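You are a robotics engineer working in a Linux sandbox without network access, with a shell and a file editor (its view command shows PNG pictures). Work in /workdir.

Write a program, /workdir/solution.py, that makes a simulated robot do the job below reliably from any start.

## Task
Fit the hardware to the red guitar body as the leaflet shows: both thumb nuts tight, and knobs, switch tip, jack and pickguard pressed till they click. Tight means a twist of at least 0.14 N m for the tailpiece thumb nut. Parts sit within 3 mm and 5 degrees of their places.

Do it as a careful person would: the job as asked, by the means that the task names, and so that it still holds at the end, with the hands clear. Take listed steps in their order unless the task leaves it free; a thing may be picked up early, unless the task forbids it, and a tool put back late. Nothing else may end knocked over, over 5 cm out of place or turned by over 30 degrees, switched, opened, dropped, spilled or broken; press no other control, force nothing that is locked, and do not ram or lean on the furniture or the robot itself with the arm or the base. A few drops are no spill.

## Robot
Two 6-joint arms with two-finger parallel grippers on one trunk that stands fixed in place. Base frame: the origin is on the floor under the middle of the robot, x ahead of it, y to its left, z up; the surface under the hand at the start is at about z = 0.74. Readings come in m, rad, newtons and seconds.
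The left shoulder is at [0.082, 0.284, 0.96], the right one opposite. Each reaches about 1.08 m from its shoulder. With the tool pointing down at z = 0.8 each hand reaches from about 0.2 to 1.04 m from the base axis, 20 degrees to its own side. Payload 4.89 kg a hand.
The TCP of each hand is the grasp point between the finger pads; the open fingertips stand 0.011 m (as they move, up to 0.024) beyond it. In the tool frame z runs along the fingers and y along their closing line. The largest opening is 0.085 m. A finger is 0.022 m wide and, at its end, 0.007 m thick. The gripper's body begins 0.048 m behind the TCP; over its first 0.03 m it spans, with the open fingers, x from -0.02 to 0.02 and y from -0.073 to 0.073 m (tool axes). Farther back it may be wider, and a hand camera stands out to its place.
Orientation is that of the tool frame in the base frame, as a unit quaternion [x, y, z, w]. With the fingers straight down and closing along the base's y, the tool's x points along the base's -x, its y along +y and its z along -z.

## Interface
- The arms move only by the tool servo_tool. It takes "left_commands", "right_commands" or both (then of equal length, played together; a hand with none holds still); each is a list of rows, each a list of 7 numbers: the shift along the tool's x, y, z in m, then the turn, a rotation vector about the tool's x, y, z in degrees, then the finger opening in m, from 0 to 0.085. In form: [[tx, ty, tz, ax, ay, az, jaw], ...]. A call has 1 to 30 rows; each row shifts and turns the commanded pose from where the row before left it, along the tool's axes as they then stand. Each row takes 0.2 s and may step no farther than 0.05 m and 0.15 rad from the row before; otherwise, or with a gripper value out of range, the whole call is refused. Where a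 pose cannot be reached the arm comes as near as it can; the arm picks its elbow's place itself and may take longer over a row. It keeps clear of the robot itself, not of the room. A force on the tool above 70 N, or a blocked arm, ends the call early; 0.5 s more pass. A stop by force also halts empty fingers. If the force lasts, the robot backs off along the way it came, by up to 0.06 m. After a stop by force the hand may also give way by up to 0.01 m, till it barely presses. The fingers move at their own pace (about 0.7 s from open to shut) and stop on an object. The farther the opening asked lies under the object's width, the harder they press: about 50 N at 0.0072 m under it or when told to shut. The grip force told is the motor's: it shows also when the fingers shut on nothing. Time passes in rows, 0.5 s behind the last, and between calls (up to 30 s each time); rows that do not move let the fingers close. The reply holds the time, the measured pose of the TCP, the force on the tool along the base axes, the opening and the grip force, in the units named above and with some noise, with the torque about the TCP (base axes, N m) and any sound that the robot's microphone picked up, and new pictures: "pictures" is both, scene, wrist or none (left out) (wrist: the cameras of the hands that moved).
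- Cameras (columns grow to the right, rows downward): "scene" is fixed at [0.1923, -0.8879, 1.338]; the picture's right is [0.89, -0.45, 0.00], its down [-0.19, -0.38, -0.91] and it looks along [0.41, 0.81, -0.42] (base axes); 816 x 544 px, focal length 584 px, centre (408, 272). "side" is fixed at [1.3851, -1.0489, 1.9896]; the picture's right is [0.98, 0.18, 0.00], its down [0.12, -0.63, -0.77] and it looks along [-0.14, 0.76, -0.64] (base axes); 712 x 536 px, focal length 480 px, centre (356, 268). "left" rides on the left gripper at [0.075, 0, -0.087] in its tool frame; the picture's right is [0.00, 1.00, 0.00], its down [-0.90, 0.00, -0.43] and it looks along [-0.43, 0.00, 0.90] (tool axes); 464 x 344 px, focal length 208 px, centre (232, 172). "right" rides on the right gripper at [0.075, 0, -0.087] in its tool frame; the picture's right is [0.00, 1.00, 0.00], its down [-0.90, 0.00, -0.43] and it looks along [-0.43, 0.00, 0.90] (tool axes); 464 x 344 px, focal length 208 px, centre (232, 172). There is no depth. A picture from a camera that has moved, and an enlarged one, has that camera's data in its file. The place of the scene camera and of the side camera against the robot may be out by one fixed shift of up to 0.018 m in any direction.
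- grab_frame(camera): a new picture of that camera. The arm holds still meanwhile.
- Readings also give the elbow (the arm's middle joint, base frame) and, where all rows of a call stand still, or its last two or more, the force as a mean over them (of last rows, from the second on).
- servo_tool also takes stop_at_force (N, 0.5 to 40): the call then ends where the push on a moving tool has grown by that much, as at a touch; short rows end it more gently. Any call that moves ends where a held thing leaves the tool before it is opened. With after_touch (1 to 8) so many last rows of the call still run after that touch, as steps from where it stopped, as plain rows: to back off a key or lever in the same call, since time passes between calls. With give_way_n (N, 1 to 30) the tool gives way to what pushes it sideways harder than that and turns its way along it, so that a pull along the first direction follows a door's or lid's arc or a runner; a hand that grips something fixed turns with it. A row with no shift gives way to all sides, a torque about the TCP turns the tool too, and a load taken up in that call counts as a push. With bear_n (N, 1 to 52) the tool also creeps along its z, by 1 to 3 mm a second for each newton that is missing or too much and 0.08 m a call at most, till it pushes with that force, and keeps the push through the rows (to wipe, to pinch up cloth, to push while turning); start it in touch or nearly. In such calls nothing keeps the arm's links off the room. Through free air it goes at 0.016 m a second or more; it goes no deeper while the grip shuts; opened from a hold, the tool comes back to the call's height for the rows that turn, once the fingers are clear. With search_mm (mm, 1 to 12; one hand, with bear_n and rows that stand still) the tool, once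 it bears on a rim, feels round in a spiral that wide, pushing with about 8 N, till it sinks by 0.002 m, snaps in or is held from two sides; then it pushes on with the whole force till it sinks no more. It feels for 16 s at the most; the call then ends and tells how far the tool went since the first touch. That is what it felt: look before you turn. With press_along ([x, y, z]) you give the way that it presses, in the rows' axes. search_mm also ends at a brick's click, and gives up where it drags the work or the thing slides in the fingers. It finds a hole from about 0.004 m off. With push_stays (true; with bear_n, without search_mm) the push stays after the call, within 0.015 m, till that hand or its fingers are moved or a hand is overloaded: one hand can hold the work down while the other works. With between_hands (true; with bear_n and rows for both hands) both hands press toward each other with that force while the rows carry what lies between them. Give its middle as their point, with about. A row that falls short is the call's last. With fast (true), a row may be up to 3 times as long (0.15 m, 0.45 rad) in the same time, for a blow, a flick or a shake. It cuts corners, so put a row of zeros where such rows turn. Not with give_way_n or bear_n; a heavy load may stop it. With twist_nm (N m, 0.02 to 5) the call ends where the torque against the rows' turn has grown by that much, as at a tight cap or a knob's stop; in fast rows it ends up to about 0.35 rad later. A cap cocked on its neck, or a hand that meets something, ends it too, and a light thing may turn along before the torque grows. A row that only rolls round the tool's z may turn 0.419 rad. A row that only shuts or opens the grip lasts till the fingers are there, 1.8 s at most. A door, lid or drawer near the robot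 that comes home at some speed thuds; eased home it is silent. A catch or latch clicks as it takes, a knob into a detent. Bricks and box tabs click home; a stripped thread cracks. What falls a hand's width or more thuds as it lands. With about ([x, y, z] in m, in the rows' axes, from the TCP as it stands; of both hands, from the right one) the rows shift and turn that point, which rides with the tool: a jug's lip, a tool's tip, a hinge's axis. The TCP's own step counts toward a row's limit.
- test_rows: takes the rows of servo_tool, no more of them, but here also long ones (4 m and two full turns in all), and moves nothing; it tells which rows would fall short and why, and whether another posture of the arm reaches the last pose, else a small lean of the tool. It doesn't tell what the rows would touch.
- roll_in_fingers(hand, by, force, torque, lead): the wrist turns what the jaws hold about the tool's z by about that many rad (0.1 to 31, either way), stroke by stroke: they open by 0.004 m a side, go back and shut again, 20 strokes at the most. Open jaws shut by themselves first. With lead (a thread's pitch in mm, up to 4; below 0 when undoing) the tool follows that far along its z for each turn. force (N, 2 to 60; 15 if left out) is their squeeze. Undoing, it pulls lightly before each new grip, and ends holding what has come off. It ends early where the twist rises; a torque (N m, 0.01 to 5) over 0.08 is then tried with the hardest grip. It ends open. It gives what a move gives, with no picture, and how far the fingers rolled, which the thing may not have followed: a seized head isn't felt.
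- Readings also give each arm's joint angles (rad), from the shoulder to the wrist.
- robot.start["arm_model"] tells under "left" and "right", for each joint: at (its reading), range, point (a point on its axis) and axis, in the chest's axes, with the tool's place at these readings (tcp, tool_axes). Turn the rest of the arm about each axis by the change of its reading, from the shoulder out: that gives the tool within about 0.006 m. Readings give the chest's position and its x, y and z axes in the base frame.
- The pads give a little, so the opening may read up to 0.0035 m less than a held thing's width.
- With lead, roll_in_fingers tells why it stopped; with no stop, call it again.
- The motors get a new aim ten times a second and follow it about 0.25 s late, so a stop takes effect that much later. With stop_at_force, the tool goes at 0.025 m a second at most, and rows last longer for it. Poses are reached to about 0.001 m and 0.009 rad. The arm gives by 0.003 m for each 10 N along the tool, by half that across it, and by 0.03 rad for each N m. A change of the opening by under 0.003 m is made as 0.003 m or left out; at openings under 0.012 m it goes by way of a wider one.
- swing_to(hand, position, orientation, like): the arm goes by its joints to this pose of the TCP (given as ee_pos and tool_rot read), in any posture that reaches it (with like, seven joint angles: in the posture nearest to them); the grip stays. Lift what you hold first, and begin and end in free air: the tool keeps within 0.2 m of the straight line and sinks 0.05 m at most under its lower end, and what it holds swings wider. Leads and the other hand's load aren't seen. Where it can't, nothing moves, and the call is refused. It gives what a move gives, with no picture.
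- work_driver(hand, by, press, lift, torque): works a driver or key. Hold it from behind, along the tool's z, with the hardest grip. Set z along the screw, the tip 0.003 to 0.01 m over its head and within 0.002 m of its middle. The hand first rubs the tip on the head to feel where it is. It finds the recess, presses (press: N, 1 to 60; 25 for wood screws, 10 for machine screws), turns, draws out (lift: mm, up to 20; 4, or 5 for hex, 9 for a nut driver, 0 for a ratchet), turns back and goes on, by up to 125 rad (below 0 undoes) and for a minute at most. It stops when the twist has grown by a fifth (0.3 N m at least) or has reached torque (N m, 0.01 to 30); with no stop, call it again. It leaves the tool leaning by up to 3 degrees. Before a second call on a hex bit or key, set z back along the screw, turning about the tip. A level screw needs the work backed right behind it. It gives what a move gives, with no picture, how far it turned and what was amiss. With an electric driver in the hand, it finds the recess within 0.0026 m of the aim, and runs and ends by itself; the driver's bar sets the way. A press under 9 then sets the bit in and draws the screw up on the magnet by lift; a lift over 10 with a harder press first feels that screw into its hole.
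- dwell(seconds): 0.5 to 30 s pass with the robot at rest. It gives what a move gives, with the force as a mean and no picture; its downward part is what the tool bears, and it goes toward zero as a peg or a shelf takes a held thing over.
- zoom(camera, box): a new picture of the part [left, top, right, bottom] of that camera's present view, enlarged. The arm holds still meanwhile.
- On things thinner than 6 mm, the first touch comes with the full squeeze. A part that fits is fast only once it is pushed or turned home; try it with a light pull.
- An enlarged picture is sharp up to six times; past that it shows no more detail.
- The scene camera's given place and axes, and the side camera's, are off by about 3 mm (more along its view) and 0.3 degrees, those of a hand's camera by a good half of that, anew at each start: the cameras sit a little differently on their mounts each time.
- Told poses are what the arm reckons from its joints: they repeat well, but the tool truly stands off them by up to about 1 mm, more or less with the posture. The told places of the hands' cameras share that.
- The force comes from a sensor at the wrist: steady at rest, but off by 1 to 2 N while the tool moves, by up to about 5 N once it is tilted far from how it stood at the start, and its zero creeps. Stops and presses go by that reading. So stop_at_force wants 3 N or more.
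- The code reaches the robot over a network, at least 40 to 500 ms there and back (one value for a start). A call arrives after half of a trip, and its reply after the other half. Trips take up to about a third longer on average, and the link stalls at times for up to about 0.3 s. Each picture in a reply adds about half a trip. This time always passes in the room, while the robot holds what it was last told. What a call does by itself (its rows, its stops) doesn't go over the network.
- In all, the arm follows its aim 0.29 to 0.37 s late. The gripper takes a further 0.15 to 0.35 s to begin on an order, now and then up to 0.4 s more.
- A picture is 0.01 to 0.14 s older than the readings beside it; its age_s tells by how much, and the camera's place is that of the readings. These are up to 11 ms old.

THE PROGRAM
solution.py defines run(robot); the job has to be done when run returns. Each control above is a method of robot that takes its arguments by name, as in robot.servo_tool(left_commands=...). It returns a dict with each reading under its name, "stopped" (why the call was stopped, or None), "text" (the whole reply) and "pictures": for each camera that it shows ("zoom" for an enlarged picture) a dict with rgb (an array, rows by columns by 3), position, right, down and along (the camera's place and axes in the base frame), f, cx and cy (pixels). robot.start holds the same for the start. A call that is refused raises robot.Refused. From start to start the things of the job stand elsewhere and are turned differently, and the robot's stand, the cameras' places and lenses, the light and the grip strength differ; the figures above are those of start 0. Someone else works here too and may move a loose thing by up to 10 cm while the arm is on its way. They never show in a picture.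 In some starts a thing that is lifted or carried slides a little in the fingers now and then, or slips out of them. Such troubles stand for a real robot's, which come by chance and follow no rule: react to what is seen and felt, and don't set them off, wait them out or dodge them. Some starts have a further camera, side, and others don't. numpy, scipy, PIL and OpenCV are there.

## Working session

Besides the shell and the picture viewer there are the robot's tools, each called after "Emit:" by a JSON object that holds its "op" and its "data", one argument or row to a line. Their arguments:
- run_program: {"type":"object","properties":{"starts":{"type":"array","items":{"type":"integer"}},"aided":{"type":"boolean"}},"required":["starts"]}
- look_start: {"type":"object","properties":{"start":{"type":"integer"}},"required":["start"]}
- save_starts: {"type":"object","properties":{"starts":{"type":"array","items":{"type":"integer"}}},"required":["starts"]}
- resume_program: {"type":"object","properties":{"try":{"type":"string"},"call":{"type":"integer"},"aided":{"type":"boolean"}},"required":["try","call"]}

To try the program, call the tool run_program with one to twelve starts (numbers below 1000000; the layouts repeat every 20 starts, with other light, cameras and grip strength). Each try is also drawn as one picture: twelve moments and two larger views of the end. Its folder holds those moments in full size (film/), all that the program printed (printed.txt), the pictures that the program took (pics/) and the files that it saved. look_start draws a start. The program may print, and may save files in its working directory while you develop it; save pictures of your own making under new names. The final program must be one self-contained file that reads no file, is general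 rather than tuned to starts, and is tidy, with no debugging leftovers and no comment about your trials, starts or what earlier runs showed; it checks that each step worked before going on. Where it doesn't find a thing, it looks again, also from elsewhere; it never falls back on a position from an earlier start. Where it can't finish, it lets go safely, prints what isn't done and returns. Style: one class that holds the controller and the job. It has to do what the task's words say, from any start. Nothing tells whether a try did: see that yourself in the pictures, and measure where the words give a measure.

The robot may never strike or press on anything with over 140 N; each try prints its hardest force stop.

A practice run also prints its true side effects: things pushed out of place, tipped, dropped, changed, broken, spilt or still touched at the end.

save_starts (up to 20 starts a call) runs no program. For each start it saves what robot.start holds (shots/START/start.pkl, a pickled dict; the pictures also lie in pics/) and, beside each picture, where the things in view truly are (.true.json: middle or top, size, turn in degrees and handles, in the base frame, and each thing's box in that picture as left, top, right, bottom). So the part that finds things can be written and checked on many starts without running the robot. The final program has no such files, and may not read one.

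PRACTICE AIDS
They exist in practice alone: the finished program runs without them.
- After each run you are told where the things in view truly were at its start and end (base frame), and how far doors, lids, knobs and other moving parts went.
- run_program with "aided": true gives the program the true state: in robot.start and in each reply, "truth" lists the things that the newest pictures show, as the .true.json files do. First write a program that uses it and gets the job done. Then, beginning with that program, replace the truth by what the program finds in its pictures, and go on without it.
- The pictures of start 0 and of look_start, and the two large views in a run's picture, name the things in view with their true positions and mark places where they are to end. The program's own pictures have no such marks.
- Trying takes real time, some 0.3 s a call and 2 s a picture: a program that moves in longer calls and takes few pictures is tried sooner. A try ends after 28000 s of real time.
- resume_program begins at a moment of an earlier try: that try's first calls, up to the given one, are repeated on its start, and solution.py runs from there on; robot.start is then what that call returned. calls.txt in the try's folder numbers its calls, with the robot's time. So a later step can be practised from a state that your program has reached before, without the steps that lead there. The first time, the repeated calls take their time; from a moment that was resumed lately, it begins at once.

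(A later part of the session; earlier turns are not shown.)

```bash
cd /workdir && cat src/g_plan.py src/h_steps.py
```

```text
    # ------------------------------------------------------------ the room on the table

    @staticmethod
    def cells(points):
        """The terrain map's rows and columns, one a millimetre, under these points."""
        index = np.rint((np.asarray(points)[..., :2] - MAP_CORNER) / MM).astype(int).clip(0, MAP_SIZE - 1)
        return index[..., 0], index[..., 1]

    def map_terrain(self, without=None):
        """Maps the height of all that is known on the table, but for one part."""
        level = self.bench[2, 3]
        heights = np.full(MAP_SIZE, level + TABLE_LEVEL, np.float32)
        slabs = [(self.bench, BOARD_OUTLINE, BOARD_LEVEL)]
        slabs += [(self.bench, outline, BOARD_LEVEL + height * MM) for outline, height in FIXTURES]
        for pose, outline, top in slabs + [(self.body, BODY_OUTLINE, 0.0)]:
            rows, columns = self.cells(place(pose, at_height(outline, 0) * MM))
            cv2.fillPoly(heights, [np.c_[columns, rows].astype(np.int32)], float(level + top))
        ground = heights.copy()
        fittings = shifted(self.body, (level - self.body[2, 3]) * UP)
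        clouds = [self.clutter, place(fittings, self.body_skin)]
        clouds += [place(part.pose, part.kind.skin) for part in self.loose if part is not without]
        clouds += [place(fittings @ step.fitted, step.kind.skin) for step in self.steps if step.fitted is not None]
        points = np.vstack(clouds)
        np.maximum.at(heights, self.cells(points), points[:, 2].astype(np.float32))
        near, wide, far = (cv2.dilate(heights, np.ones((size, size), np.uint8)) for size in (3, 7, 19))
        self.terrain = SimpleNamespace(ground=ground, near=near, wide=wide, far=far)

    def height_over(self, heights, poses, points):
        """For each pose, how far the lowest of the points placed by it lies above a map."""
        lows = []
        for first in range(0, len(poses), 500):
            some = poses[first:first + 500]
            world = points @ some[:, :3, :3].transpose(0, 2, 1) + some[:, None, :3, 3]
            lows.append((world[..., 2] - heights[self.cells(world)]).min(axis=1))
        return np.concatenate(lows)

    def room(self, tools, opening, wide=False):
        """The clearance under the hand at each tool pose."""
        fingers, rest = hand_points(opening)
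        return np.minimum(self.height_over(self.terrain.wide if wide else self.terrain.near, tools, fingers),
                          self.height_over(self.terrain.far, tools, rest) - 3 * MM)

    def room_on_way(self, hand, tools):
        """The clearance of the hand and its load in passing, with an allowance for parts not seen yet."""
        held = self.held[hand]
        points = np.vstack(hand_points(held.width if held else max(self.jaw[hand], self.opening(hand))))
        if held:
            points = np.vstack([points, place(held.pose, held.kind.skin[::4])])
        return self.height_over(np.maximum(self.terrain.far, self.bench[2, 3] - 0.01), tools, points)

    def way_is_free(self, tool, opening, direction):
        tools = np.array([shifted(tool, direction * far) for far in (0.005, 0.012, 0.022, 0.04)])
        return self.room(tools, opening).min() > 0

    def can_reach(self, hand, *tools):
        for tool in tools:
            key = (hand, *np.rint(tool[:3, 3] / 0.008), *np.rint(tool[:3, ::2].ravel() / 0.06))
            if key not in self.reachable:
                self.reachable[key] = self.solve(hand, tool) is not None
            if not self.reachable[key]:
                return False
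        return True

    # ------------------------------------------------------------ choosing grips

    @staticmethod
    def lean_cost(tools):
        lean = np.degrees(np.arccos(np.clip(-tools[..., 2, 2], -1, 1)))
        return np.where(lean < 62, lean / 25 + (lean / 45) ** 4, np.inf)

    def yaw_cost(self, hand, tools):
        """Favours the camera on the robot's side of the hand."""
        outward = unit((tools[..., :3, 3] - self.shoulder(hand))[..., :2])
        return 0.4 * (1 + (tools[..., :2, 0] * outward).sum(axis=-1))

    def pick_options(self, part):
        """The grips for which there is room round the part: their indices, tool poses, openings and costs."""
        grips = part.kind.grips
        gap = self.height_over(self.terrain.ground, part.pose[None], part.kind.skin)[0]
        tools = shifted(part.pose, -gap * UP if abs(gap) < 3 * MM else 0) @ grips.pose
        costs = grips.cost + self.lean_cost(tools)
        spreads = np.zeros(len(costs))
        for width in np.unique(grips.width.round(3)):
            index = np.flatnonzero((grips.width.round(3) == width) & np.isfinite(costs))
            if len(index):
                pads = np.vstack([lattice(*box, 1.0) for box in hand_boxes(width)[:4]])
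                index = index[self.height_over(self.terrain.ground, tools[index], pads) > 0.4 * MM]
            for extra, wide, cost in ((14, True, 0), (8, True, 0.7), (8, False, 2), (4, False, 4)):
                if len(index):
                    free = self.room(tools[index], width + extra * MM, wide) > 0.4 * MM
                    spreads[index[free]] = width + extra * MM
                    costs[index[free]] += cost
                    index = index[~free]
        for tool in part.failed:
            alike = (np.einsum("nij,ij->n", tools[:, :3, :3], tool[:3, :3]) > 2.9)
            costs[alike & (np.linalg.norm(tools[:, :3, 3] - tool[:3, 3], axis=1) < 0.012)] += 3
        index = np.flatnonzero(spreads)
        return index, tools[index], spreads[index], costs[index]

    def seat_of(self, step):
        """Where the step's part belongs, in the body's axes; knobs and tip go by the plate as it was fitted."""
        plate = next(other for other in self.steps if other.kind.name == "control plate")
        if step.kind.name in ("knob", "switch tip") and plate.fitted is not None:
            return plate.fitted @ inverse(plate.seat) @ step.seat
        return step.seat

    def seating(self, hand, step, grip, width):
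        """The best way round to seat a part held by this grip: (cost, turn, way left at release), or None."""
        kind = step.kind
        spins = [turn("z", around) for around in range(0, 360, 15)] if kind.round else [np.eye(3)]
        turns = np.array([frame(rotation=one @ other) for one in spins for other in kind.turns])
        body = shifted(self.body, (self.bench[2, 3] - self.body[2, 3]) * UP)
        tools = body @ self.seat_of(step) @ turns @ grip
        costs = self.lean_cost(tools) + self.yaw_cost(hand, tools)
        if kind.name == "thumb nut":
            centred = np.linalg.norm(inverse(grip)[:2, 3]) < 1.5 * MM
            costs[(tools[:, 2, 2] > -np.cos(np.radians(4))) | (not centred)] = np.inf
        index = np.flatnonzero(np.isfinite(costs))
        if not len(index):
            return None
        short = np.maximum(0.5 * MM - self.room(tools[index], width + 6 * MM), 0)
        costs = costs[index] + short / (2 * MM) + (self.room(tools[index], width + 6 * MM, True) + short < 0)
        for k in np.argsort(costs):
            tool = tools[index[k]]
            if short[k] < 0.35 * kind.entry * MM and self.can_reach(hand, tool, shifted(tool, 0.04 * UP)):
                return SimpleNamespace(cost=costs[k], turn=turns[index[k]], short=short[k])
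        return None

    def attitudes(self, kind, grips, widths, lying):
        """For each grip the best way to set the part down: its pose over a floor at z = 0, and the cost.

        The part ends upright or, if lying is set, on its side. It may be let go
        leaning a little, or just above the floor, where the fingers need the room.
        """
        ups = [UP, -UP][:1 + (kind.name == "thumb nut")]
        if lying:
            sides = unit(np.cross(grips[:, :3, 1], UP)) if kind.round else np.array([0.0, 1, 0])
            ups = [sides, -sides]
        corners = np.vstack([lattice(*box, 1.0) for box in hand_boxes(np.median(widths) + 4 * MM)])
        corners[32:] += 0.006 * np.sign(corners[32:]) * [1, 1, 0]
        best = np.full(len(grips), np.inf), np.tile(np.eye(4), (len(grips), 1, 1))
        for up, lean in itertools.product(ups, range(0, kind.steady + 1, 10)):
            up = np.broadcast_to(up, (len(grips), 3))
            toward = unit(-grips[:, :3, 2] + up * (up * grips[:, :3, 2]).sum(axis=1, keepdims=True) + 1e-6)
            z = unit(up * np.cos(np.radians(lean)) + toward * np.sin(np.radians(lean)))
            x = unit(np.cross(grips[:, :3, 1], z))
            poses = np.tile(np.eye(4), (len(grips), 1, 1))
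            poses[:, :3, :3] = np.stack([x, np.cross(z, x), z], axis=1)
            poses[:, 2, 3] = -(z @ kind.corners.T).min(axis=1)
            tools = poses @ grips
            drop = np.maximum(0.8 * MM - (tools[:, 2, :3] @ corners.T).min(axis=1) - tools[:, 2, 3], 0)
            poses[:, 2, 3] += drop
            costs = self.lean_cost(tools) + 2 * lean / kind.steady + np.where(drop < 0.012, drop / (1.2 * MM), np.inf)
            better = costs < best[0]
            best[0][better], best[1][better] = costs[better], poses[better]
        return best

    def landing_spots(self, hand, part, step):
        """Free places on the board, best first, from which a hand can take the part on to its seat."""
        if part.kind.name == "pickguard":
            return place(self.bench, [np.r_[RESTS, BOARD_LEVEL / MM] * MM])
        spots = place(self.bench, at_height(lattice((-370, -165), (390, 125), 15), BOARD_LEVEL / MM) * MM)
        even = np.abs(self.terrain.near - spots[0, 2]) < 1 * MM
        space = cv2.distanceTransform(even.astype(np.uint8), cv2.DIST_L2, 5)[self.cells(spots)] * MM
        within = {one: np.linalg.norm((np.vstack([spots, (self.body @ step.seat)[:3, 3]]) - self.shoulder(one))[:, :2],
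                                      axis=1) < UPRIGHT_REACH for one in HANDS}
        onward = np.any([within[one][:-1] & within[one][-1] for one in HANDS], axis=0)
        costs = np.linalg.norm(spots - part.pose[:3, 3], axis=1) + 12 * np.maximum(0.05 - space, 0)
        costs += 2.0 * ~onward + 1.0 * ~within[hand][:-1]
        chosen = []
        for k in np.argsort(costs):
            if space[k] > 0.022 and all(np.linalg.norm(spots[k] - other) > 0.04 for other in chosen):
                chosen.append(spots[k])
        return chosen[:6]

    def landing(self, hand, kind, spots, attitude, grip, width):
        """The part's pose for letting it go at the first spot and turn that suit, or None."""
        skin = kind.skin[::3]
        for spot in spots:
            poses = np.array([frame(spot, self.bench[:3, :3] @ turn("z", around)) @ attitude
                              for around in range(0, 360, 180 if kind.name == "pickguard" else 15)])
            rise = np.maximum(-self.height_over(self.terrain.near, poses, skin),
                              0.5 * MM - self.room(poses @ grip, width + 6 * MM, True)).clip(0)
            if kind.name == "pickguard":
                free = rise < 0.02
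            else:
                under = self.terrain.ground[self.cells(skin @ poses[:, :3, :3].transpose(0, 2, 1) + spot)]
                free = (rise < 1.5 * MM) & (under.min(axis=1) > spot[2] - 1 * MM)
            poses[:, 2, 3] += rise
            tools = poses @ grip
            for k in np.argsort(self.yaw_cost(hand, tools) + rise / (2 * MM)):
                back = -tools[k, :3, 2]
                if (free[k] and self.can_reach(hand, tools[k], shifted(tools[k], 0.04 * UP))
                        and self.way_is_free(tools[k], width + 6 * MM, back)):
                    return poses[k]
        return None

    def plan(self, part, step, favoured=None):
        """Chooses hand and grip: straight to the seat if that goes well, else to a place on the board."""
        self.map_terrain(without=part)
        kind = part.kind
        index, tools, spreads, costs = self.pick_options(part)
        grips, widths = kind.grips.pose[index], kind.grips.width[index]
        if not len(index):
            raise RuntimeError(f"no room for the fingers round the {kind.name}")
        onward = {"seat": np.min([self.lean_cost(frame(rotation=one) @ grips) for one in kind.turns], axis=0)}
        attitudes = {}
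        overturned = part.pose[2, 2] < -0.5 and kind.name != "thumb nut"
        for aim in ("upright", "lying")[:1 + overturned]:
            cost, attitudes[aim] = self.attitudes(kind, grips, widths, aim == "lying")
            onward[aim] = cost + (DETOUR if aim == "upright" else 3 * DETOUR) + 2 * part.detours
        best = SimpleNamespace(cost=np.inf)
        for aim, hand in itertools.product(onward, HANDS):
            distance = np.linalg.norm(tools[:, :3, 3] - self.shoulder(hand), axis=1)
            bounds = costs + onward[aim] + self.yaw_cost(hand, tools) + 3 * distance - 2 * (hand == favoured)
            spots, tried = None if aim == "seat" else self.landing_spots(hand, part, step), 0
            for k in np.argsort(bounds)[:3000]:
                if bounds[k] >= best.cost or tried > (600 if aim == "seat" else 40):
                    break
                back = -tools[k, :3, 2]
                if not (self.can_reach(hand, tools[k], shifted(tools[k], 0.04 * back), shifted(tools[k], 0.05 * UP))
                        and self.way_is_free(tools[k], spreads[k], back)):
                    continue
                tried += 1
                if aim == "seat":
                    seating = self.seating(hand, step, grips[k], widths[k])
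                    cost = bounds[k] - onward[aim][k] + seating.cost if seating else np.inf
                else:
                    pose = self.landing(hand, kind, spots, attitudes[aim][k], grips[k], widths[k])
                    cost = np.inf if pose is None else bounds[k]
                if cost < best.cost:
                    best = SimpleNamespace(cost=cost, aim=aim, hand=hand, grip=grips[k], width=widths[k],
                                           spread=spreads[k])
        if not np.isfinite(best.cost):
            raise RuntimeError(f"no way found to take the {kind.name}")
        return best

    # ------------------------------------------------------------ looking closely

    def viewpoints(self, hand, target, height, offsets):
        """Tool poses, all turned alike, that put the camera at these offsets (outward, sideways) over the target."""
        outward = unit((target - self.shoulder(hand)) * [1, 1, 0])
        heading = np.degrees(np.arctan2(outward[1], outward[0]))
        for back, tilt, rise in ((0, 0, 0), (0.04, 10, 0), (0.08, 20, 0), (0, 0, 0.05), (0.12, 28, 0.02),
                                 (0.16, 34, 0.04), (0.16, 20, 0.1), (0.24, 35, 0.1)):
            axes = pointing_down(heading, tilt)
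            eyes = [target + turn("z", heading) @ (out - back, side, height + rise) for out, side in offsets]
            tools = np.array([frame(eye - axes @ self.mount[hand][:3, 3], axes) for eye in eyes])
            if self.room(tools, OPEN, True).min() > 0.02 and self.can_reach(hand, *tools):
                return tools
        raise RuntimeError(f"the {hand} hand has no view of that place")

    def look_round(self, hand, target, radius, height=0.18):
        """Enlarged pictures of a place from three sides."""
        self.use(hand)
        self.jaw[hand] = OPEN
        self.map_terrain()
        views = []
        for tool in self.viewpoints(hand, target, height, ((0.0, 0.075), (-0.085, 0), (0.0, -0.075))):
            self.travel(hand, tool)
            views.append(self.zoom_on(hand, target + radius * sphere_points(30)))
        return views

    def assembly(self):
        """The edge model of the body with all that is fitted to it."""
        pieces = body_drawing()
        for step in self.steps:
            if step.fitted is not None:
                pieces += [placed(piece, step.fitted[:3, :3], step.fitted[:3, 3] / MM) for piece in step.kind.drawing]
        return edge_model(pieces, 2.0)

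    def nearest_hand(self, point):
        return min(HANDS, key=lambda hand: np.linalg.norm(point - self.shoulder(hand)))

    # ------------------------------------------------------------ taking and setting down

    def pick(self, part, plan):
        """Grasps the part, after a last look from just behind the grip, and lifts it."""
        hand, kind = plan.hand, part.kind
        self.use(hand)
        self.map_terrain()
        self.jaw[hand] = min(plan.spread + 0.012, OPEN)
        goal = part.pose @ plan.grip
        self.travel(hand, shifted(goal, -0.04 * goal[:3, 2]), 6 * MM)
        self.servo(hand, [], rest=2)
        view = self.zoom_on(hand, place(part.pose, kind.corners), 10 * MM)
        sight = aligning(UP, unit(part.pose[:3, 3] - view.pose[:3, 3]))
        pose = self.fit(kind.model, part.pose, [view], prior=(part.pose, sight, (3, 3, 0.4, 1.5, 1.5, 4)))
        if self.agreement(kind.model, pose, [view])[0] < 0.38:
            raise RuntimeError(f"the {kind.name} is no longer where it was")
        part.pose, goal = pose, pose @ plan.grip
        self.jaw[hand] = plan.spread
        self.settle(hand, shifted(goal, -0.022 * goal[:3, 2]))
        if self.feel(hand, goal, 5, 1.5 * MM):
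            if self.missed(hand, goal) > 3 * MM:
                part.failed.append(goal)
                self.withdraw(hand)
                raise RuntimeError(f"the fingers met something on the way to the {kind.name}")
            self.servo(hand, [shifted(self.tool(hand), 0.6 * MM * UP)], rest=2)
        else:
            self.settle(hand, goal)
        self.set_jaw(hand, 0.0)
        if not -4.5 * MM < self.opening(hand) - plan.width < 5 * MM:
            part.failed.append(goal)
            self.set_jaw(hand, plan.spread)
            self.withdraw(hand)
            raise RuntimeError(f"the fingers missed the {kind.name}")
        grip = inverse(self.tool(hand)) @ part.pose
        grip[1, 3] = inverse(plan.grip)[1, 3]
        self.held[hand] = SimpleNamespace(kind=kind, pose=grip, width=plan.width, part=part)
        self.map_terrain(without=part)
        self.glide(hand, shifted(self.tool(hand), 0.035 * UP), 6 * MM)
        self.measure_held(hand)

    def withdraw(self, hand, distance=0.035):
        """Draws the empty fingers back along the tool."""
        for _ in range(2):
            tool = self.tool(hand)
            if not self.servo(hand, self.line(tool, shifted(tool, -distance * tool[:3, 2]), 7 * MM))["stopped"]:
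                break

    def measure_held(self, hand):
        """Finds how the part sits in the fingers; tells whether it has slid since it was last seen."""
        held, tool = self.held[hand], self.tool(hand)
        if self.opening(hand) < held.width - 5 * MM and self.opening(hand) < 4 * MM:
            raise RuntimeError(f"the {held.kind.name} slipped out of the fingers")
        model = held.kind.model
        view = self.zoom_on(hand, place(tool @ held.pose, held.kind.corners), 7 * MM)
        view.pose, view.blockers = inverse(view.tool) @ view.pose, [moved(inverse(view.tool), shape)
                                                                    for shape in view.blockers]
        pose = self.fit(model, held.pose, [view], (1.6, 1, 0.6, 0.4, 0.3),
                        (held.pose, np.eye(3), (0.8, 0.4, 0.5, 1, 1.5, 1)))
        score = self.agreement(model, pose, [view])[0]
        held.pose, held.score, held.view = pose, score, view
        return False

    def locate_body(self, hand, near):
        """Measures the body anew round a place on it, from where the hand now is."""
        held, views = self.held[hand], []
        for side in (-1, 1):
            middle = near + self.tool(hand)[:3, :3] @ (0.02, 0.045 * side, 0)
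            views.append(self.zoom_on(hand, middle + lattice((-0.05, -0.05, 0), (0.05, 0.05, 0), 1.0)))
            if held:
                views[-1].blockers += [moved(views[-1].tool @ held.pose, shape) for shape in held.kind.model.solids.values()]
        model = self.assembly()
        level = frame(self.body[:3, 3], aligning(self.body[:3, 2], UP) @ self.body[:3, :3])
        pose = self.fit(model, self.body, views, (3, 2, 1.2, 0.8, 0.5), (level, np.eye(3), (3, 3, 1, 0.15, 0.15, 1)))
        self.body_score, self.body_views = self.agreement(model, pose, views), views
        self.body = pose
```

```bash
cd /workdir && cat dev/devbase.py dev/x1.py dev/lib.py dev/data.py dev/vis.py
```

```text
# ======================= development only
import time as _time, pickle as _pickle
np.set_printoptions(precision=2, suppress=True, linewidth=200)
NAMES={'black pickup':'black','cream pickup':'cream','bridge':'saddle','tailpiece':'stop tail','thumb nut':'nut','jack':'jack','control plate':'plate','knob':'knob','switch tip':'tip','pickguard':'guard'}
def P(T): return '%s mm %s deg'%((T[:3,3]*1e3).round(2),np.degrees(rotvec(T[:3,:3])).round(2))
def overlay(job,name,view,model,pose,scale=2):
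    im=cv2.resize(view.rgb,None,fx=scale,fy=scale,interpolation=cv2.INTER_CUBIC)
    for u in project(view,place(pose,model.points[job.edges_in(view,model,pose)])): cv2.circle(im,(int((u[0]*scale-.5)*16),int((u[1]*scale-.5)*16)),12,(0,255,0),-1,cv2.LINE_AA,4)
    cv2.imwrite('o%04d_%s.jpg'%(job.calls,name.replace(' ','_')),im[...,::-1])
class Dev(GuitarJob):
    calls=0; verbose=False
    def __init__(s,robot):
        s.T={}; s.logf=open('log.txt','w'); super().__init__(robot); s.note()
    def log(s,*a): print('[%d %.0fs]'%(s.calls,s.state['clock']),*a,file=s.logf,flush=True)
    def note(s):
        for t in s.state.get('truth',[]):
            if 'size' in t:
                for k in [k for k in s.T if k[0]==t['name'] and (np.linalg.norm(np.subtract(k[1],t['centre']))<0.012 or not any(w in k[0] for w in('knob','nut','patch')))]: del s.T[k]
                s.T[(t['name'],tuple(t['centre']))]=t
    def call(s,control,**a):
        r=super().call(control,**a); s.calls+=1; s.note()
        extra=[l for l in r['text'].split('\n') if l and not l.startswith(('left','right','clock','chest','pictures','stopped: None'))]
        if control!='zoom' and (extra or r['stopped']): s.log('  >',control,'| STOP' if r['stopped'] else '',' | '.join(extra)[:700])
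        return r
    def aided_setup(s):
        for h in HANDS:
            s.go(h,s.line(s.tool(h),frame([0.62,0.22*SIDE[h],1.05],pointing_down()),0.04),3); s.call('grab_frame',camera=h)
        B=[t for t in s.T.values() if 'body' in t['name']][0]['centre']
        s.body=frame([B[0]+0.001,B[1]+0.0055,0.787],turn('z',-90)); s.bench=s.body.copy(); s.map_terrain()
        for h in HANDS:
            s.travel(h,frame([B[0]-0.12,B[1]+0.3*SIDE[h],1.0],pointing_down())); s.call('grab_frame',camera=h)
            s.log('calibrate',h,s.calibrate(h),P(s.correction[h]))
        for t in s.T.values():
            for n,w in NAMES.items():
                if w in t['name']: s.loose.append(SimpleNamespace(kind=s.kinds[n],pose=frame(t['centre'],turn('z',t['yaw'])),failed=[],detours=0,truth=t,fresh=True))
        pts=[np.array(t['centre'])+lattice((-0.04,-0.007,0.007),(0.04,0.007,0.007),0.002) for t in s.T.values() if 'plug' in t['name']]
        s.clutter=np.vstack(pts+[place(s.bench,lattice((-0.27,0.185,0.2),(0.22,0.3,0.2),0.003))])
    def aided_inspect(s,hand,part):
        k=part.kind; views=s.look_round(hand,part.pose[:3,3],k.radius); c=part.pose[:3,3]
        Rs=[part.pose[:3,:3]]
        if part.fresh:
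            t=part.truth; tl=t['tilt']
            if k.round: Rs=[turn('z',a)@turn('y',tl) for a in range(0,360,20)] if 0<tl<180 else [turn('z',a)@turn('y',tl) for a in (0,20,40)]
            else: Rs=[turn('z',t['yaw']+a)@spin(np.radians(tl)*np.array([np.cos(b),np.sin(b),0])) for a in (0,90,180,270) for b in (np.arange(8)*np.pi/4 if tl>3 else [0])]
        ps=[s.fit(k.model,frame(c,R),views,(4,2.5,1.5,1)) for R in Rs]; sc=[s.agreement(k.model,p,views)[0] for p in ps]
        part.pose=s.fit(k.model,ps[int(np.argmax(sc))],views,(1,.6,.4)); part.fresh=False
        s.log('inspect',k.name,hand,'%.2f'%max(sc),P(part.pose),'tilt %.1f'%angle(part.pose[:3,2],UP))
        overlay(s,'insp_'+k.name,views[1],k.model,part.pose)
def run(robot):
    j=Dev(robot); j.aided_setup()
    def F(h): return 'F %s w %.1f'%(np.array(j.state[h+'_force']),j.opening(h)*1e3)
    for step in j.steps:
        k=step.kind
        try:
            part=min([p for p in j.loose if p.kind is k],key=lambda p:p.truth['tilt'])
            h=j.nearest_hand(part.pose[:3,3]); j.aided_inspect(h,part)
            t=_time.process_time(); plan=j.plan(part,step,h); h=plan.hand
            j.log('plan',plan.aim,h,'cost %.1f'%plan.cost,'in hand',P(inverse(plan.grip)),plan.width,plan.spread,'t %.1f'%(_time.process_time()-t))
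            if plan.aim!='seat': print(k.name,'needs',plan.aim); continue
            j.pick(part,plan); held=j.held[h]; j.loose=[p for p in j.loose if p is not part]
            j.log('held',P(held.pose),'%.2f'%held.score,F(h)); overlay(j,'held_'+k.name,held.view,k.model,held.pose)
            st=j.seating(h,step,inverse(held.pose),held.width); j.log('short',st.short)
            goal=lambda up:shifted(j.body@j.seat_of(step)@st.turn,up*MM*UP)@inverse(held.pose)
            up=lambda:(j.tool(h)[:3,3]-goal(0)[:3,3])*1e3
            j.travel(h,goal(k.entry+10),6*MM); j.settle(h,goal(k.entry+10))
            b0=j.body; j.locate_body(h,(j.body@step.seat)[:3,3]); j.log('body',P(inverse(b0)@j.body),j.body_score)
            for i,v in enumerate(j.body_views): overlay(j,'body%d'%i,v,j.assembly(),j.body)
            j.settle(h,goal(k.entry+4)); j.measure_held(h); j.log('held',P(held.pose),'%.2f'%held.score,F(h)); overlay(j,'hover_'+k.name,held.view,k.model,held.pose)
            j.settle(h,goal(k.entry+4)); j.log('settled',up())
            r=j.feel(h,goal(-6),6); j.log('feel',r,up(),F(h))
            if up()[2]>3+st.short*1e3 or k.clicks:
                ax=(j.tool(h)[:3,:3].T@-UP).tolist()
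                j.servo(h,[],rest=5,bear_n=45 if k.clicks else 10,search_mm=3,press_along=ax); j.log('search',up(),F(h))
            j.measure_held(h); j.log('held',P(held.pose),'%.2f'%held.score,F(h)); overlay(j,'seated_'+k.name,held.view,k.model,held.pose)
            if k.name=='thumb nut':
                for i in range(4):
                    r=j.call('roll_in_fingers',hand=h,by=20,force=15,torque=0.2,lead=1.0); j.log('roll',up(),F(h))
                    if 'twist' in r['text'] or 'torque of' in r['text']: break
                j.jaw[h]=held.width+0.008
            j.set_jaw(h,held.width+6*MM); j.held[h]=None; j.withdraw(h)
            seat=j.body@j.seat_of(step)@st.turn; part.pose=seat
            views=j.look_round(h,seat[:3,3],max(k.radius,0.06))
            j.body=j.fit(j.assembly(),j.body,views,(2,1.2,.8,.5))
            ps=[j.fit(k.model,shifted(seat,dz*MM*UP),views,(2.5,1.5,1,.6)) for dz in (-4,0,4,8,12)]; sc=[j.agreement(k.model,p,views)[0] for p in ps]; pose=ps[int(np.argmax(sc))]
            step.fitted=inverse(j.body)@pose
            j.log('RESULT',k.name,(step.fitted[:3,3]*1e3),'seat',j.seat_of(step)[:3,3]*1e3,'tilt %.1f'%angle(pose[:3,2],UP),'%.2f'%max(sc)); overlay(j,'done_'+k.name,views[1],k.model,pose)
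        except RuntimeError as e:
            j.log('ERROR',k.name,e); print('ERROR',k.name,e)
            for h in HANDS:
                if j.held[h]: j.set_jaw(h,j.held[h].width+0.008); j.held[h]=None; j.withdraw(h)
    for h in HANDS: j.park(h)
import sys,glob,time,pickle; sys.path.insert(0,'/workdir/dev')
import data
from data import Run, sheet
exec(compile(''.join(open(f).read() for f in sorted(glob.glob('/workdir/src/*.py'))),'sol','exec'))
import sys,pickle,glob,os
sys.path.insert(0,'/workdir/dev')
import numpy as np, cv2
from vis import load, sheet
from scipy.spatial.transform import Rotation
np.set_printoptions(precision=4,suppress=True,linewidth=200)
def as_view(p):
    R = np.c_[p["right"], p["down"], p["along"]]
    T=np.eye(4); T[:3,:3]=Rotation.from_matrix(R).as_matrix(); T[:3,3]=p['position']
    return dict(rgb=p["rgb"], pose=T, f=p["f"], centre=np.array([p["cx"], p["cy"]]))
def runs():
    return {int(os.path.dirname(f).split('start')[1]):os.path.dirname(f) for f in sorted(glob.glob('/workdir/runs/*/index.pkl'))}
class Run:
    def __init__(s,start):
        s.dir=runs()[start]; d=pickle.load(open(s.dir+'/index.pkl','rb')); s.index=d['index']; s.truth=d['truth']; s.mount=d['mount']; s.start=start
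        fs=[os.path.basename(f) for f in sorted(glob.glob(s.dir+'/pics/*.png'),key=lambda f:int(os.path.basename(f).split('_')[0])) if not os.path.basename(f).startswith('000')]
        assert len(fs)==len(s.index)
        s.index=[(a,b,f,t) for (a,b,_,t),f in zip(s.index,fs)]
    def views(s,test,hand=None):
        out=[]
        for tag,h,f,tool in s.index:
            if test(tag) and hand in (None,h):
                v=as_view(load(f'{s.dir}/pics/{f}')); v.update(hand=h,tool=v['pose']@np.linalg.inv(s.mount[h]),tool0=tool,tag=tag); out.append(v)
        return out
    def thing(s,name): return [t for t in s.truth if name in t['name']]
def place(T,P): return np.asarray(P)@T[:3,:3].T+T[:3,3]
def project(v,P):
    L=place(np.linalg.inv(v['pose']),P); return v['f']*L[...,:2]/L[...,2:]+v['centre']
def flat(v,T,xr,yr,res,grid=0.01):
    """plane z=0 of T; x to the right, y up"""
    xs=np.arange(xr[0],xr[1],res); ys=np.arange(yr[1],yr[0],-res)
    X=np.stack([*np.meshgrid(xs,ys),np.zeros((len(ys),len(xs)))],-1)
    uv=(project(v,place(T,X))-0.5).astype(np.float32)
    im=cv2.remap(v['rgb'],uv[...,0],uv[...,1],cv2.INTER_CUBIC)
    if grid:
      for k in np.arange(-60,61)*grid:
        x=int(round((k-xr[0])/res)); y=int(round((yr[1]-k)/res)); c=(0,255,0) if abs(k/grid)%5<1e-6 or abs(k/grid)%5>4.99 else (0,160,255)
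        if 0<=x<im.shape[1]: im[::5,x]=c
        if 0<=y<im.shape[0]: im[y,::5]=c
    return im
import numpy as np, cv2, json, glob
def load(f):
    f=f.replace('.png','').replace('.json','')
    p={k:np.array(v) if isinstance(v,list) else v for k,v in json.load(open(f+'.json')).items()}
    p['rgb']=cv2.imread(f+'.png')[:,:,::-1].copy()
    return p
def proj(p,X):
    d=np.asarray(X,float)-p['position']
    z=d@p['along']
    return np.stack([p['cx']+p['f']*(d@p['right'])/z,p['cy']+p['f']*(d@p['down'])/z],-1)
def ray(p,u,v):
    d=p['along']+p['right']*(u-p['cx'])/p['f']+p['down']*(v-p['cy'])/p['f']
    return d/np.linalg.norm(d)
def onz(p,u,v,z):
    d=ray(p,u,v); return p['position']+d*(z-p['position'][2])/d[2]
def sheet(ims,cols,out,scale=1,labels=None):
    ims=[cv2.resize(i,None,fx=scale,fy=scale,interpolation=cv2.INTER_CUBIC if scale>1 else cv2.INTER_AREA) if scale!=1 else i for i in ims]
    h=max(i.shape[0] for i in ims); w=max(i.shape[1] for i in ims)
    W=np.zeros((h*((len(ims)+cols-1)//cols),w*cols,3),np.uint8)
    for k,i in enumerate(ims):
        if i.ndim==2: i=np.dstack([i]*3)
        y,x=(k//cols)*h,(k%cols)*w
        W[y:y+i.shape[0],x:x+i.shape[1]]=i
        if labels: 
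            cv2.putText(W,str(labels[k]),(x+3,y+14),0,0.5,(0,0,0),3); cv2.putText(W,str(labels[k]),(x+3,y+14),0,0.5,(255,255,0),1)
    cv2.imwrite(out,W[:,:,::-1])
def tri(obs):
    A=np.zeros((3,3));b=np.zeros(3)
    for p,(u,v) in obs:
        d=ray(p,u,v); M=np.eye(3)-np.outer(d,d); A+=M; b+=M@p['position']
    return np.linalg.solve(A,b)
def ortho(p,x0,x1,y0,y1,z,res):
    """rows: x from x1 down to x0 ; cols: y from y1 to y0"""
    xs=np.arange(x1,x0,-res); ys=np.arange(y1,y0,-res)
    X=np.stack([*np.meshgrid(xs,ys,indexing='ij'),np.full((len(xs),len(ys)),z)],-1)
    uv=proj(p,X).astype(np.float32)-0.5
    h,w=p['rgb'].shape[:2]
    m=(uv[...,0]>=0)&(uv[...,0]<w-1)&(uv[...,1]>=0)&(uv[...,1]<h-1)
    return cv2.remap(p['rgb'],uv[...,0],uv[...,1],cv2.INTER_LINEAR),m
```

View /workdir/start0/pics/000_scene.png

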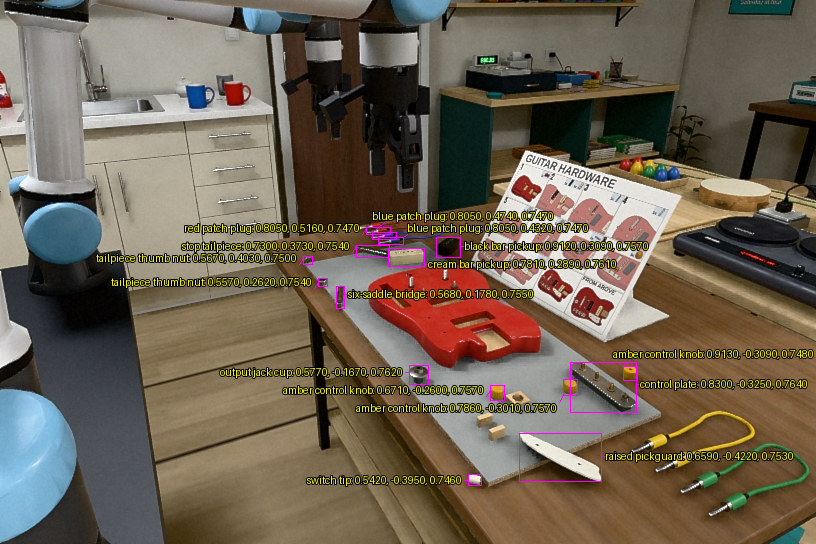

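```bash
cd /workdir && ls runs runs/009_start7 | head -100; cat runs/009_start7/log.txt | cut -c1-330; cat dev/truth.py; ls view | tail -30
```

```text
runs:
002_start5
003_start5
004_start0
005_start0
006_start0
006_start19
007_start21
007_start22
007_start23
007_start24
007_start25
007_start26
007_start28
007_start34
007_start35
007_start36
007_start37
007_start38
008_start40
008_start47
008_start50
008_start51
009_start7

runs/009_start7:
calls.txt
film
film.png
log.txt
o0019_insp_black_pickup.jpg
o0034_held_black_pickup.jpg
o0043_insp_cream_pickup.jpg
o0058_held_cream_pickup.jpg
o0065_body0.jpg
o0065_body1.jpg
o0070_hover_cream_pickup.jpg
o0076_seated_cream_pickup.jpg
o0084_done_cream_pickup.jpg
o0090_insp_bridge.jpg
o0105_held_bridge.jpg
o0112_body0.jpg
o0112_body1.jpg
o0117_hover_bridge.jpg
o0123_seated_bridge.jpg
o0131_done_bridge.jpg
o0137_insp_tailpiece.jpg
o0152_held_tailpiece.jpg
o0159_body0.jpg
o0159_body1.jpg
o0164_hover_tailpiece.jpg
o0170_seated_tailpiece.jpg
o0178_done_tailpiece.jpg
o0184_insp_thumb_nut.jpg
o0193_insp_thumb_nut.jpg
o0203_insp_jack.jpg
o0218_held_jack.jpg
o0225_body0.jpg
o0225_body1.jpg
o0230_hover_jack.jpg
o0237_seated_jack.jpg
o0245_done_jack.jpg
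o0251_insp_control_plate.jpg
o0266_held_control_plate.jpg
o0274_body0.jpg
o0274_body1.jpg
o0279_hover_control_plate.jpg
o0286_seated_control_plate.jpg
o0294_done_control_plate.jpg
o0300_insp_knob.jpg
o0315_held_knob.jpg
o0322_body0.jpg
o0322_body1.jpg
o0327_hover_knob.jpg
o0334_seated_knob.jpg
o0342_done_knob.jpg
o0348_insp_knob.jpg
o0363_held_knob.jpg
o0370_body0.jpg
o0370_body1.jpg
o0375_hover_knob.jpg
o0382_seated_knob.jpg
o0390_done_knob.jpg
o0396_insp_knob.jpg
o0411_held_knob.jpg
o0418_body0.jpg
o0418_body1.jpg
o0423_hover_knob.jpg
o0430_seated_knob.jpg
o0438_done_knob.jpg
o0444_insp_switch_tip.jpg
o0459_held_switch_tip.jpg
o0466_body0.jpg
o0466_body1.jpg
o0471_hover_switch_tip.jpg
o0478_seated_switch_tip.jpg
o0486_done_switch_tip.jpg
o0492_insp_pickguard.jpg
o0507_held_pickguard.jpg
o0514_body0.jpg
[2 8s]   > grab_frame  taken
[4 10s]   > grab_frame  taken
[6 13s]   > grab_frame  taken
[8 13s] calibrate left True [-0.35 -0.78  1.12] mm [ 0.07 -0.1  -0.07] deg
[10 15s]   > grab_frame  taken
[12 15s] calibrate right True [0.81 0.3  2.42] mm [ 0.02 -0.04 -0.2 ] deg
[19 26s] inspect black pickup left 0.72 [939.46 303.5  751.49] mm [  0.1   -0.27 -26.64] deg tilt 0.3
[19 26s] plan seat left cost 6.5 in hand [-10.39   0.    39.26] mm [  -0. -150.   -0.] deg 0.0343 0.048 t 0.3
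[34 52s] held [-10.27   0.19  38.96] mm [  -0.36 -150.02   -0.13] deg 0.76 F [-0.1  0.2 -1.6] w 34.1
[34 52s] short 0.0006135276849281164
[35 55s]   > servo_tool | STOP heard: thud | stopped in row 8 (left hand): the held thing left the tool; the commanded pose is now the measured one
[35 55s] ERROR black pickup the left hand was stopped: stopped in row 8 (left hand): the held thing left the tool; the commanded pose is now the measured one
[43 65s] inspect cream pickup left 0.80 [808.19 256.93 761.6 ] mm [   0.71   -0.81 -132.86] deg tilt 0.9
[43 65s] plan seat left cost 2.4 in hand [ 0.   0.  27.3] mm [-180.   -0.   -0.] deg 0.0343 0.048 t 0.2
[58 91s] held [-0.36  0.06 27.79] mm [-179.96    0.02    0.38] deg 0.77 F [-0.3 -1.2 -1.4] w 34.1
[58 91s] short 0.0
[65 101s] body [-0.52 -0.07  0.43] mm [0.09 0.08 0.05] deg (np.float64(0.9190525580444255), np.float64(0.1913085393315928))
[70 108s] held [-0.34  0.12 27.89] mm [179.68  -0.28  -0.12] deg 0.77 F [-0.7 -0.5 -1.2] w 34.1
[74 115s] settled [ 0.31 -0.02 19.61]
[75 120s]   > servo_tool | STOP stopped in row 23 (left hand): the force on the tool changed by as much as was asked; the commanded pose now lies on the row's line, as far along as the tool got
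[75 120s] feel True [ 0.31 -0.02  1.71] F [0.7 0.1 0.8] w 34.1
[76 120s] held [-0.49  0.11 28.08] mm [179.74  -0.22   0.26] deg 0.65 F [0.7 0.1 0.8] w 34.1
[84 132s] RESULT cream pickup [86.6   0.34 -2.48] seat [86.2  0.  -4. ] tilt 1.5 0.62
[90 141s] inspect bridge left 0.78 [608.19 369.81 756.4 ] mm [   0.18   -2.84 -177.56] deg tilt 1.8
[90 141s] plan seat left cost 1.6 in hand [-0.  -0.  18.4] mm [-180.   -0.   -0.] deg 0.013000000000000001 0.027 t 0.1
[105 166s] held [-0.03 -0.11 18.1 ] mm [179.75   0.15  -0.2 ] deg 0.82 F [ 0.1 -0.2 -1.1] w 12.8
[105 166s] short 0.0
[112 176s] body [ 0.61 -0.22 -0.34] mm [-0.11 -0.05 -0.02] deg (np.float64(0.7136824972912595), np.float64(0.3698113520494237))
[117 183s] held [-0.16 -0.06 18.19] mm [179.77  -0.08   0.35] deg 0.86 F [ 0.8 -0.6  0.6] w 12.8
[121 190s] settled [ 0.27  0.69 13.71]
[122 194s]   > servo_tool | STOP stopped in row 19 (left hand): the force on the tool changed by as much as was asked; the commanded pose now lies on the row's line, as far along as the tool got
[122 194s] feel True [0.37 0.09 0.71] F [-0.3 -1.3  0.7] w 12.8
[123 194s] held [-0.17 -0.05 18.26] mm [179.67  -0.06   0.42] deg 0.86 F [-0.3 -1.3  0.7] w 12.8
[131 205s] RESULT bridge [-43.85  -0.15  12.11] seat [-44.    0.   11.6] tilt 0.2 0.79
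[137 213s] inspect tailpiece left 0.64 [592.06 297.85 755.05] mm [  0.37   0.55 121.27] deg tilt 0.5
[137 213s] plan seat left cost 1.3 in hand [ 0.    0.   18.53] mm [-180.   -0.   -0.] deg 0.0176 0.032 t 0.1
[152 239s] held [ 0.41 -0.22 19.52] mm [179.18  -0.95   0.63] deg 0.77 F [ 0.7 -0.2 -1.2] w 18.0
[152 239s] short 0.0
[159 249s] body [ 0.69 -0.2  -0.61] mm [ 0.08 -0.16 -0.06] deg (np.float64(0.8176362059090088), np.float64(0.3523134245442485))
[164 256s] held [ 0.45 -0.07 19.14] mm [179.02   0.     0.74] deg 0.80 F [ 0.7 -0.5 -1. ] w 18.0
[168 263s] settled [ 0.41  0.18 21.41]
[169 269s]   > servo_tool | STOP stopped in row 27 (left hand): the force on the tool changed by as much as was asked; the commanded pose now lies on the row's line, as far along as the tool got
[169 269s] feel True [-0.29 -0.32  0.51] F [0.4 0.  0.5] w 18.0
[170 269s] held [ 0.52 -0.03 18.7 ] mm [179.09   0.    -0.05] deg 0.77 F [0.4 0.  0.5] w 18.0
[178 280s] RESULT tailpiece [-87.38  -0.67   9.67] seat [-88.    0.    8.8] tilt 2.6 0.62
[184 288s] inspect thumb nut left 0.66 [689.13 303.98 754.61] mm [-0.01 -0.27 21.51] deg tilt 0.3
[184 288s] plan seat left cost 1.3 in hand [-0.    0.   19.42] mm [ 46.59 173.87   0.  ] deg 0.021 0.035 t 0.3
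[187 291s] ERROR thumb nut the thumb nut is no longer where it was
[193 298s] inspect thumb nut left 0.01 [690.64 304.6  753.74] mm [-2.14  0.24 21.42] deg tilt 2.1
[193 298s] plan seat left cost 1.4 in hand [-0.    0.   19.42] mm [ 46.59 173.87   0.  ] deg 0.021 0.035 t 0.3
[196 301s] ERROR thumb nut the thumb nut is no longer where it was
[203 313s] inspect jack right 0.61 [ 721.43 -379.45  763.58] mm [-0.01  0.01  5.83] deg tilt 0.0
[203 313s] plan seat right cost 2.2 in hand [ 0.    0.   31.78] mm [  -0. -180.   -0.] deg 0.0148 0.028999999999999998 t 2.0
[218 340s] held [ 0.2   0.26 32.06] mm [  0.23 179.62  -1.85] deg 0.84 F [ 0.4 -0.2 -0.7] w 16.1
[218 340s] short 0.0
[225 351s] body [ 0.25 -0.34  0.04] mm [-0.    0.21 -0.19] deg (np.float64(0.7607769685077707), np.float64(0.6528635742395504))
[230 358s] held [ 0.48  0.23 32.19] mm [  0.17 179.33  -1.8 ] deg 0.60 F [0.3 0.2 0. ] w 14.1
[234 365s] settled [-0.29 -0.2  22.24]
[235 371s]   > servo_tool | STOP stopped in row 25 (right hand): the force on the tool changed by as much as was asked; the commanded pose now lies on the row's line, as far along as the tool got
[235 371s] feel True [ 0.21 -0.2   1.74] F [ 0.6 -0.7  1.5] w 14.1
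[236 377s]   > servo_tool | STOP the right tool went since the first touch: [-0.0008, -0.0005, -0.0024] | heard: snap | stopped in row 5 (right hand): it sank and bears again, or is held from two sides; the commanded pose is now the measured one
[236 377s] search [-0.79 -0.9  -0.96] F [-3.  -4.7  2.3] w 14.1
[237 377s] held [-0.05  0.22 31.78] mm [  0.19 179.18  -1.93] deg 0.46 F [-3.  -4.7  2.3] w 14.1
[245 388s] RESULT jack [-141.81  -19.77   -4.9 ] seat [-142.    -20.     -4.35] tilt 1.9 0.60
[251 396s] inspect control plate right 0.68 [ 855.03 -274.78  766.68] mm [-0.13 -0.03 83.85] deg tilt 0.1
[251 396s] plan seat right cost 5.0 in hand [-0.   -0.   18.75] mm [-180.   -0.   -0.] deg 0.0292 0.043000000000000003 t 0.7
[266 424s] held [ 0.69 -0.02 19.22] mm [-179.81   -1.03   -2.82] deg 0.60 F [ 0.7 -0.3 -1.2] w 29.3
[266 424s] short 0.0017449835142230859
[274 438s] body [ 0.07 -1.44  1.27] mm [-0.02 -0.89 -0.25] deg (np.float64(0.7740606806958692), np.float64(0.3347176066977312))
[279 446s] held [ 1.17 -0.04 19.41] mm [-179.39   -0.29   -0.96] deg 0.76 F [ 0.3 -0.5 -1.3] w 28.8
[283 452s] settled [ 0.53  0.1  18.1 ]
[284 455s]   > servo_tool | STOP stopped in row 9 (right hand): the force on the tool changed by as much as was asked; the commanded pose now lies on the row's line, as far along as the tool got
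[284 455s] feel True [ 0.93 -0.2  14.1 ] F [ 0.9 -0.8 -0.4] w 28.8
[285 459s]   > servo_tool | STOP the right tool went since the first touch: [0.0004, -0.0014, -0.0116] | stopped in row 5 (right hand): it sank and bears again, or is held from two sides; the commanded pose is now the measured one
[285 459s] search [ 1.33 -1.5   2.2 ] F [-0.3 -0.7  0.6] w 28.8
[286 459s] held [ 1.16 -0.01 19.27] mm [-179.34   -0.07   -1.6 ] deg 0.78 F [-0.3 -0.7  0.6] w 28.8
[294 470s] RESULT control plate [-68.56 -89.08   1.48] seat [-69.1 -89.    1.5] tilt 1.6 0.75
[300 478s] inspect knob right 0.60 [ 776.34 -271.57  758.12] mm [-0.68  0.21  4.91] deg tilt 0.7
[300 478s] plan seat right cost 1.7 in hand [ 0.    0.   18.68] mm [  -0. -180.   -0.] deg 0.022 0.036 t 1.8
[315 505s] held [ 0.06 -0.02 18.7 ] mm [  -0.17 -179.76    0.79] deg 0.79 F [ 0.6 -0.1 -0.8] w 20.5
[315 505s] short 0.0
[322 515s] body [-0.13 -0.18  0.13] mm [0.01 0.09 0.07] deg (np.float64(0.7523954614281811), np.float64(0.9004268405864349))
[327 522s] held [ 0.03 -0.02 18.84] mm [  -0.23 -179.69    0.68] deg 0.74 F [ 0.5 -0.3 -0.3] w 20.5
[331 529s] settled [ 0.47 -0.3  15.38]
[332 534s]   > servo_tool | STOP stopped in row 19 (right hand): the force on the tool changed by as much as was asked; the commanded pose now lies on the row's line, as far along as the tool got
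[332 534s] feel True [ 0.87 -0.3   0.88] F [ 0.7 -0.1  1.4] w 20.5
[333 542s]   > servo_tool | STOP the right tool went since the first touch: [0.0004, -0.0014, -0.0017] | heard: snap | stopped in row 5 (right hand): it sank and bears again, or is held from two sides; the commanded pose is now the measured one
[333 542s] search [ 1.37 -1.4  -0.82] F [ 0.5 -1.   3.3] w 20.5
[334 542s] held [-0.1   0.07 18.53] mm [  -0.23 -177.86    0.62] deg 0.78 F [ 0.5 -1.   3.3] w 20.5
[342 553s] RESULT knob [-113.46  -88.75   11.56] seat [-113.57  -89.41   11.93] tilt 0.9 0.59
[348 561s] inspect knob right 0.62 [ 760.32 -325.52  757.82] mm [-0.36 -0.83 22.04] deg tilt 0.9
[348 561s] plan seat right cost 1.6 in hand [-0.   -0.   18.68] mm [ 23.49 178.46   0.  ] deg 0.022 0.036 t 1.8
[363 588s] held [ 0.44 -0.01 19.88] mm [ -23.85 -177.88    1.57] deg 0.78 F [ 0.5 -0.3 -0.3] w 21.6
[363 588s] short 0.0
[370 599s] body [-0.02 -0.6   0.76] mm [0.43 0.02 0.09] deg (np.float64(0.7183858044106933), np.float64(0.8170687662751899))
[375 606s] held [ 0.51  0.02 19.88] mm [ -23.86 -177.88    2.  ] deg 0.77 F [ 0.8  0.1 -0.5] w 21.6
[379 613s] settled [ 0.09 -0.44 16.05]
[380 616s]   > servo_tool | STOP stopped in row 11 (right hand): the force on the tool changed by as much as was asked; the commanded pose now lies on the row's line, as far along as the tool got
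[380 616s] feel True [-0.61  0.06 10.15] F [ 0.5 -0.2  0.9] w 21.6
[381 621s]   > servo_tool | STOP the right tool went since the first touch: [0.0015, -0.0012, -0.0126] | heard: snap | stopped in row 5 (right hand): it sank and bears again, or is held from two sides; the commanded pose is now the measured one
[381 621s] search [ 0.79 -1.04 -2.55] F [ 1.  -0.4 -0.1] w 21.6
[382 621s] held [-0.15 -0.1  18.86] mm [ -23.61 -176.06    2.12] deg 0.70 F [ 1.  -0.4 -0.1] w 21.6
[390 631s] RESULT knob [-80.46 -88.98  11.57] seat [-80.57 -89.37  11.96] tilt 0.4 0.63
[396 639s] inspect knob right 0.59 [ 562.25 -310.35  757.8 ] mm [-0.49  0.79 39.83] deg tilt 0.9
[396 639s] plan seat right cost 1.1 in hand [-0.    0.   18.68] mm [ 46.59 173.87   0.  ] deg 0.022 0.036 t 0.8
[411 664s] held [ 0.3  -0.07 18.52] mm [ 46.32 173.57   0.18] deg 0.78 F [ 0.4 -0.4 -0.7] w 20.9
[411 664s] short 0.0
[418 674s] body [-0.04 -0.39 -0.05] mm [-0.01 -0.07  0.13] deg (np.float64(0.697887509342203), np.float64(0.614399561687611))
[423 682s] held [ 0.3  -0.04 18.64] mm [ 46.32 173.66  -0.04] deg 0.77 F [ 0.7 -0.3 -0.5] w 20.9
[427 688s] settled [ 0.46 -0.72 16.82]
[428 692s]   > servo_tool | STOP stopped in row 14 (right hand): the force on the tool changed by as much as was asked; the commanded pose now lies on the row's line, as far along as the tool got
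[428 692s] feel True [ 0.56 -0.32  5.02] F [ 2.1 -0.2  0.2] w 20.9
[429 702s]   > servo_tool | STOP the right tool went since the first touch: [0.0019, -0.0005, -0.006] | heard: snap | stopped in row 5 (right hand): it sank and bears again, or is held from two sides; the commanded pose is now the measured one
[429 702s] search [ 2.36 -0.32 -5.68] F [-0.8  0.2  3.1] w 20.5
[430 702s] held [-0.15 -0.07 18.5 ] mm [ 46.21 173.19  -0.15] deg 0.17 F [-0.8  0.2  3.1] w 20.5
[438 713s] RESULT knob [-47.53 -88.98  11.42] seat [-47.57 -89.33  11.99] tilt 0.1 0.66
[444 720s] inspect switch tip right 0.75 [ 688.21 -246.77  755.4 ] mm [-108.45   25.74  104.7 ] deg tilt 90.2
[444 720s] plan seat right cost 13.5 in hand [ 3.    0.   24.35] mm [-155.88   -0.    -90.  ] deg 0.011800000000000001 0.026000000000000002 t 0.2
[459 746s] held [ 3.19 -0.12 24.49] mm [-156.21    0.27  -89.41] deg 0.79 F [ 0.2  0.7 -0.3] w 11.2
[459 746s] short 0.0
[466 757s] body [ 1.38  0.65 -1.21] mm [-0.08  0.06  0.29] deg (np.float64(0.6043530033050889), np.float64(0.8907115058727404))
[471 764s] held [ 3.22 -0.12 24.58] mm [156.22  -0.32  89.36] deg 0.63 F [ 0.8 -3.8 -1. ] w 10.8
[475 771s] settled [ 0.31 -0.41 11.63]
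[476 773s]   > servo_tool | STOP stopped in row 8 (right hand): the force on the tool changed by as much as was asked; the commanded pose now lies on the row's line, as far along as the tool got
[476 773s] feel True [ 0.71 -0.51  8.83] F [ 0.9 -4.  -0.3] w 10.8
[477 780s]   > servo_tool | STOP the right tool went since the first touch: [0.0011, 0.0017, -0.0119] | heard: snap | stopped in row 5 (right hand): it sank and bears again, or is held from two sides; the commanded pose is now the measured one
[477 780s] search [ 1.81  1.29 -3.37] F [-2.2 -2.9  4.1] w 11.2
[478 780s] held [ 3.18 -0.15 24.56] mm [-156.08    0.15  -89.31] deg 0.37 F [-2.2 -2.9  4.1] w 11.2
[486 793s] RESULT switch tip [-18.77 -88.9   14.73] seat [-18.58 -89.39  15.82] tilt 1.0 0.59
[492 800s] inspect pickguard right 0.85 [ 613.75 -269.99  759.63] mm [ -1.63  -1.33 -90.47] deg tilt 1.9
[492 800s] plan seat right cost 2.9 in hand [20.    2.43 20.4 ] mm [-180.   -0.   -0.] deg 0.04373465346534654 0.057999999999999996 t 0.7
[507 827s] held [21.39  2.61 20.35] mm [-179.33    2.21   -1.56] deg 0.80 F [ 0.3  0.1 -0.5] w 42.9
[507 827s] short 0.0003965292684263151
[514 836s] body [ 0.26 -1.24  1.08] mm [0.38 0.11 0.14] deg (np.float64(0.6257479317619056), np.float64(0.29380980946722307))
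[519 843s] held [21.52  2.58 19.84] mm [-179.26    2.47   -0.98] deg 0.91 F [ 0.4 -0.5 -0.4] w 42.9
[523 850s] settled [-0.41  0.45 11.41]
[524 853s]   > servo_tool | STOP stopped in row 9 (right hand): the force on the tool changed by as much as was asked; the commanded pose now lies on the row's line, as far along as the tool got
[524 853s] feel True [-0.31  0.35  6.81] F [0.3 0.2 0.6] w 42.9
[525 857s]   > servo_tool | STOP the right tool went since the first touch: [0.0021, -0.0008, -0.0067] | stopped in row 5 (right hand): it sank and bears again, or is held from two sides; the commanded pose is now the measured one
[525 857s] search [ 2.09 -0.65 -0.29] F [-1.1 -0.5  2.3] w 42.9
[526 857s] held [21.72  2.54 19.66] mm [-179.45    3.12   -0.12] deg 0.91 F [-1.1 -0.5  2.3] w 42.9
[534 868s] RESULT pickguard [ 74.39 -70.58   2.06] seat [ 74.25 -71.1    1.  ] tilt 1.3 0.82
import json,glob,sys
def things(s):
    out=[]
    for f in sorted(glob.glob(f'/workdir/shots/{s}/pics/*.true.json')):
        for t in json.load(open(f))['things']:
            if not any(t['name']==u['name'] and t['centre']==u['centre'] for u in out): out.append(t)
    return out
if __name__=='__main__':
    for s in sys.argv[1:]:
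        print('==',s)
        for t in sorted(things(s),key=lambda t:t['name']):
            if 'patch' in t['name']: continue
            print('  %-22s'%t['name'],t['centre'],t['size'],t['yaw'],t['tilt'],{k:v for k,v in t.items() if k not in('name','centre','size','yaw','tilt','box','foot_top_z')} or '')
a.png
b.png
c.png
```

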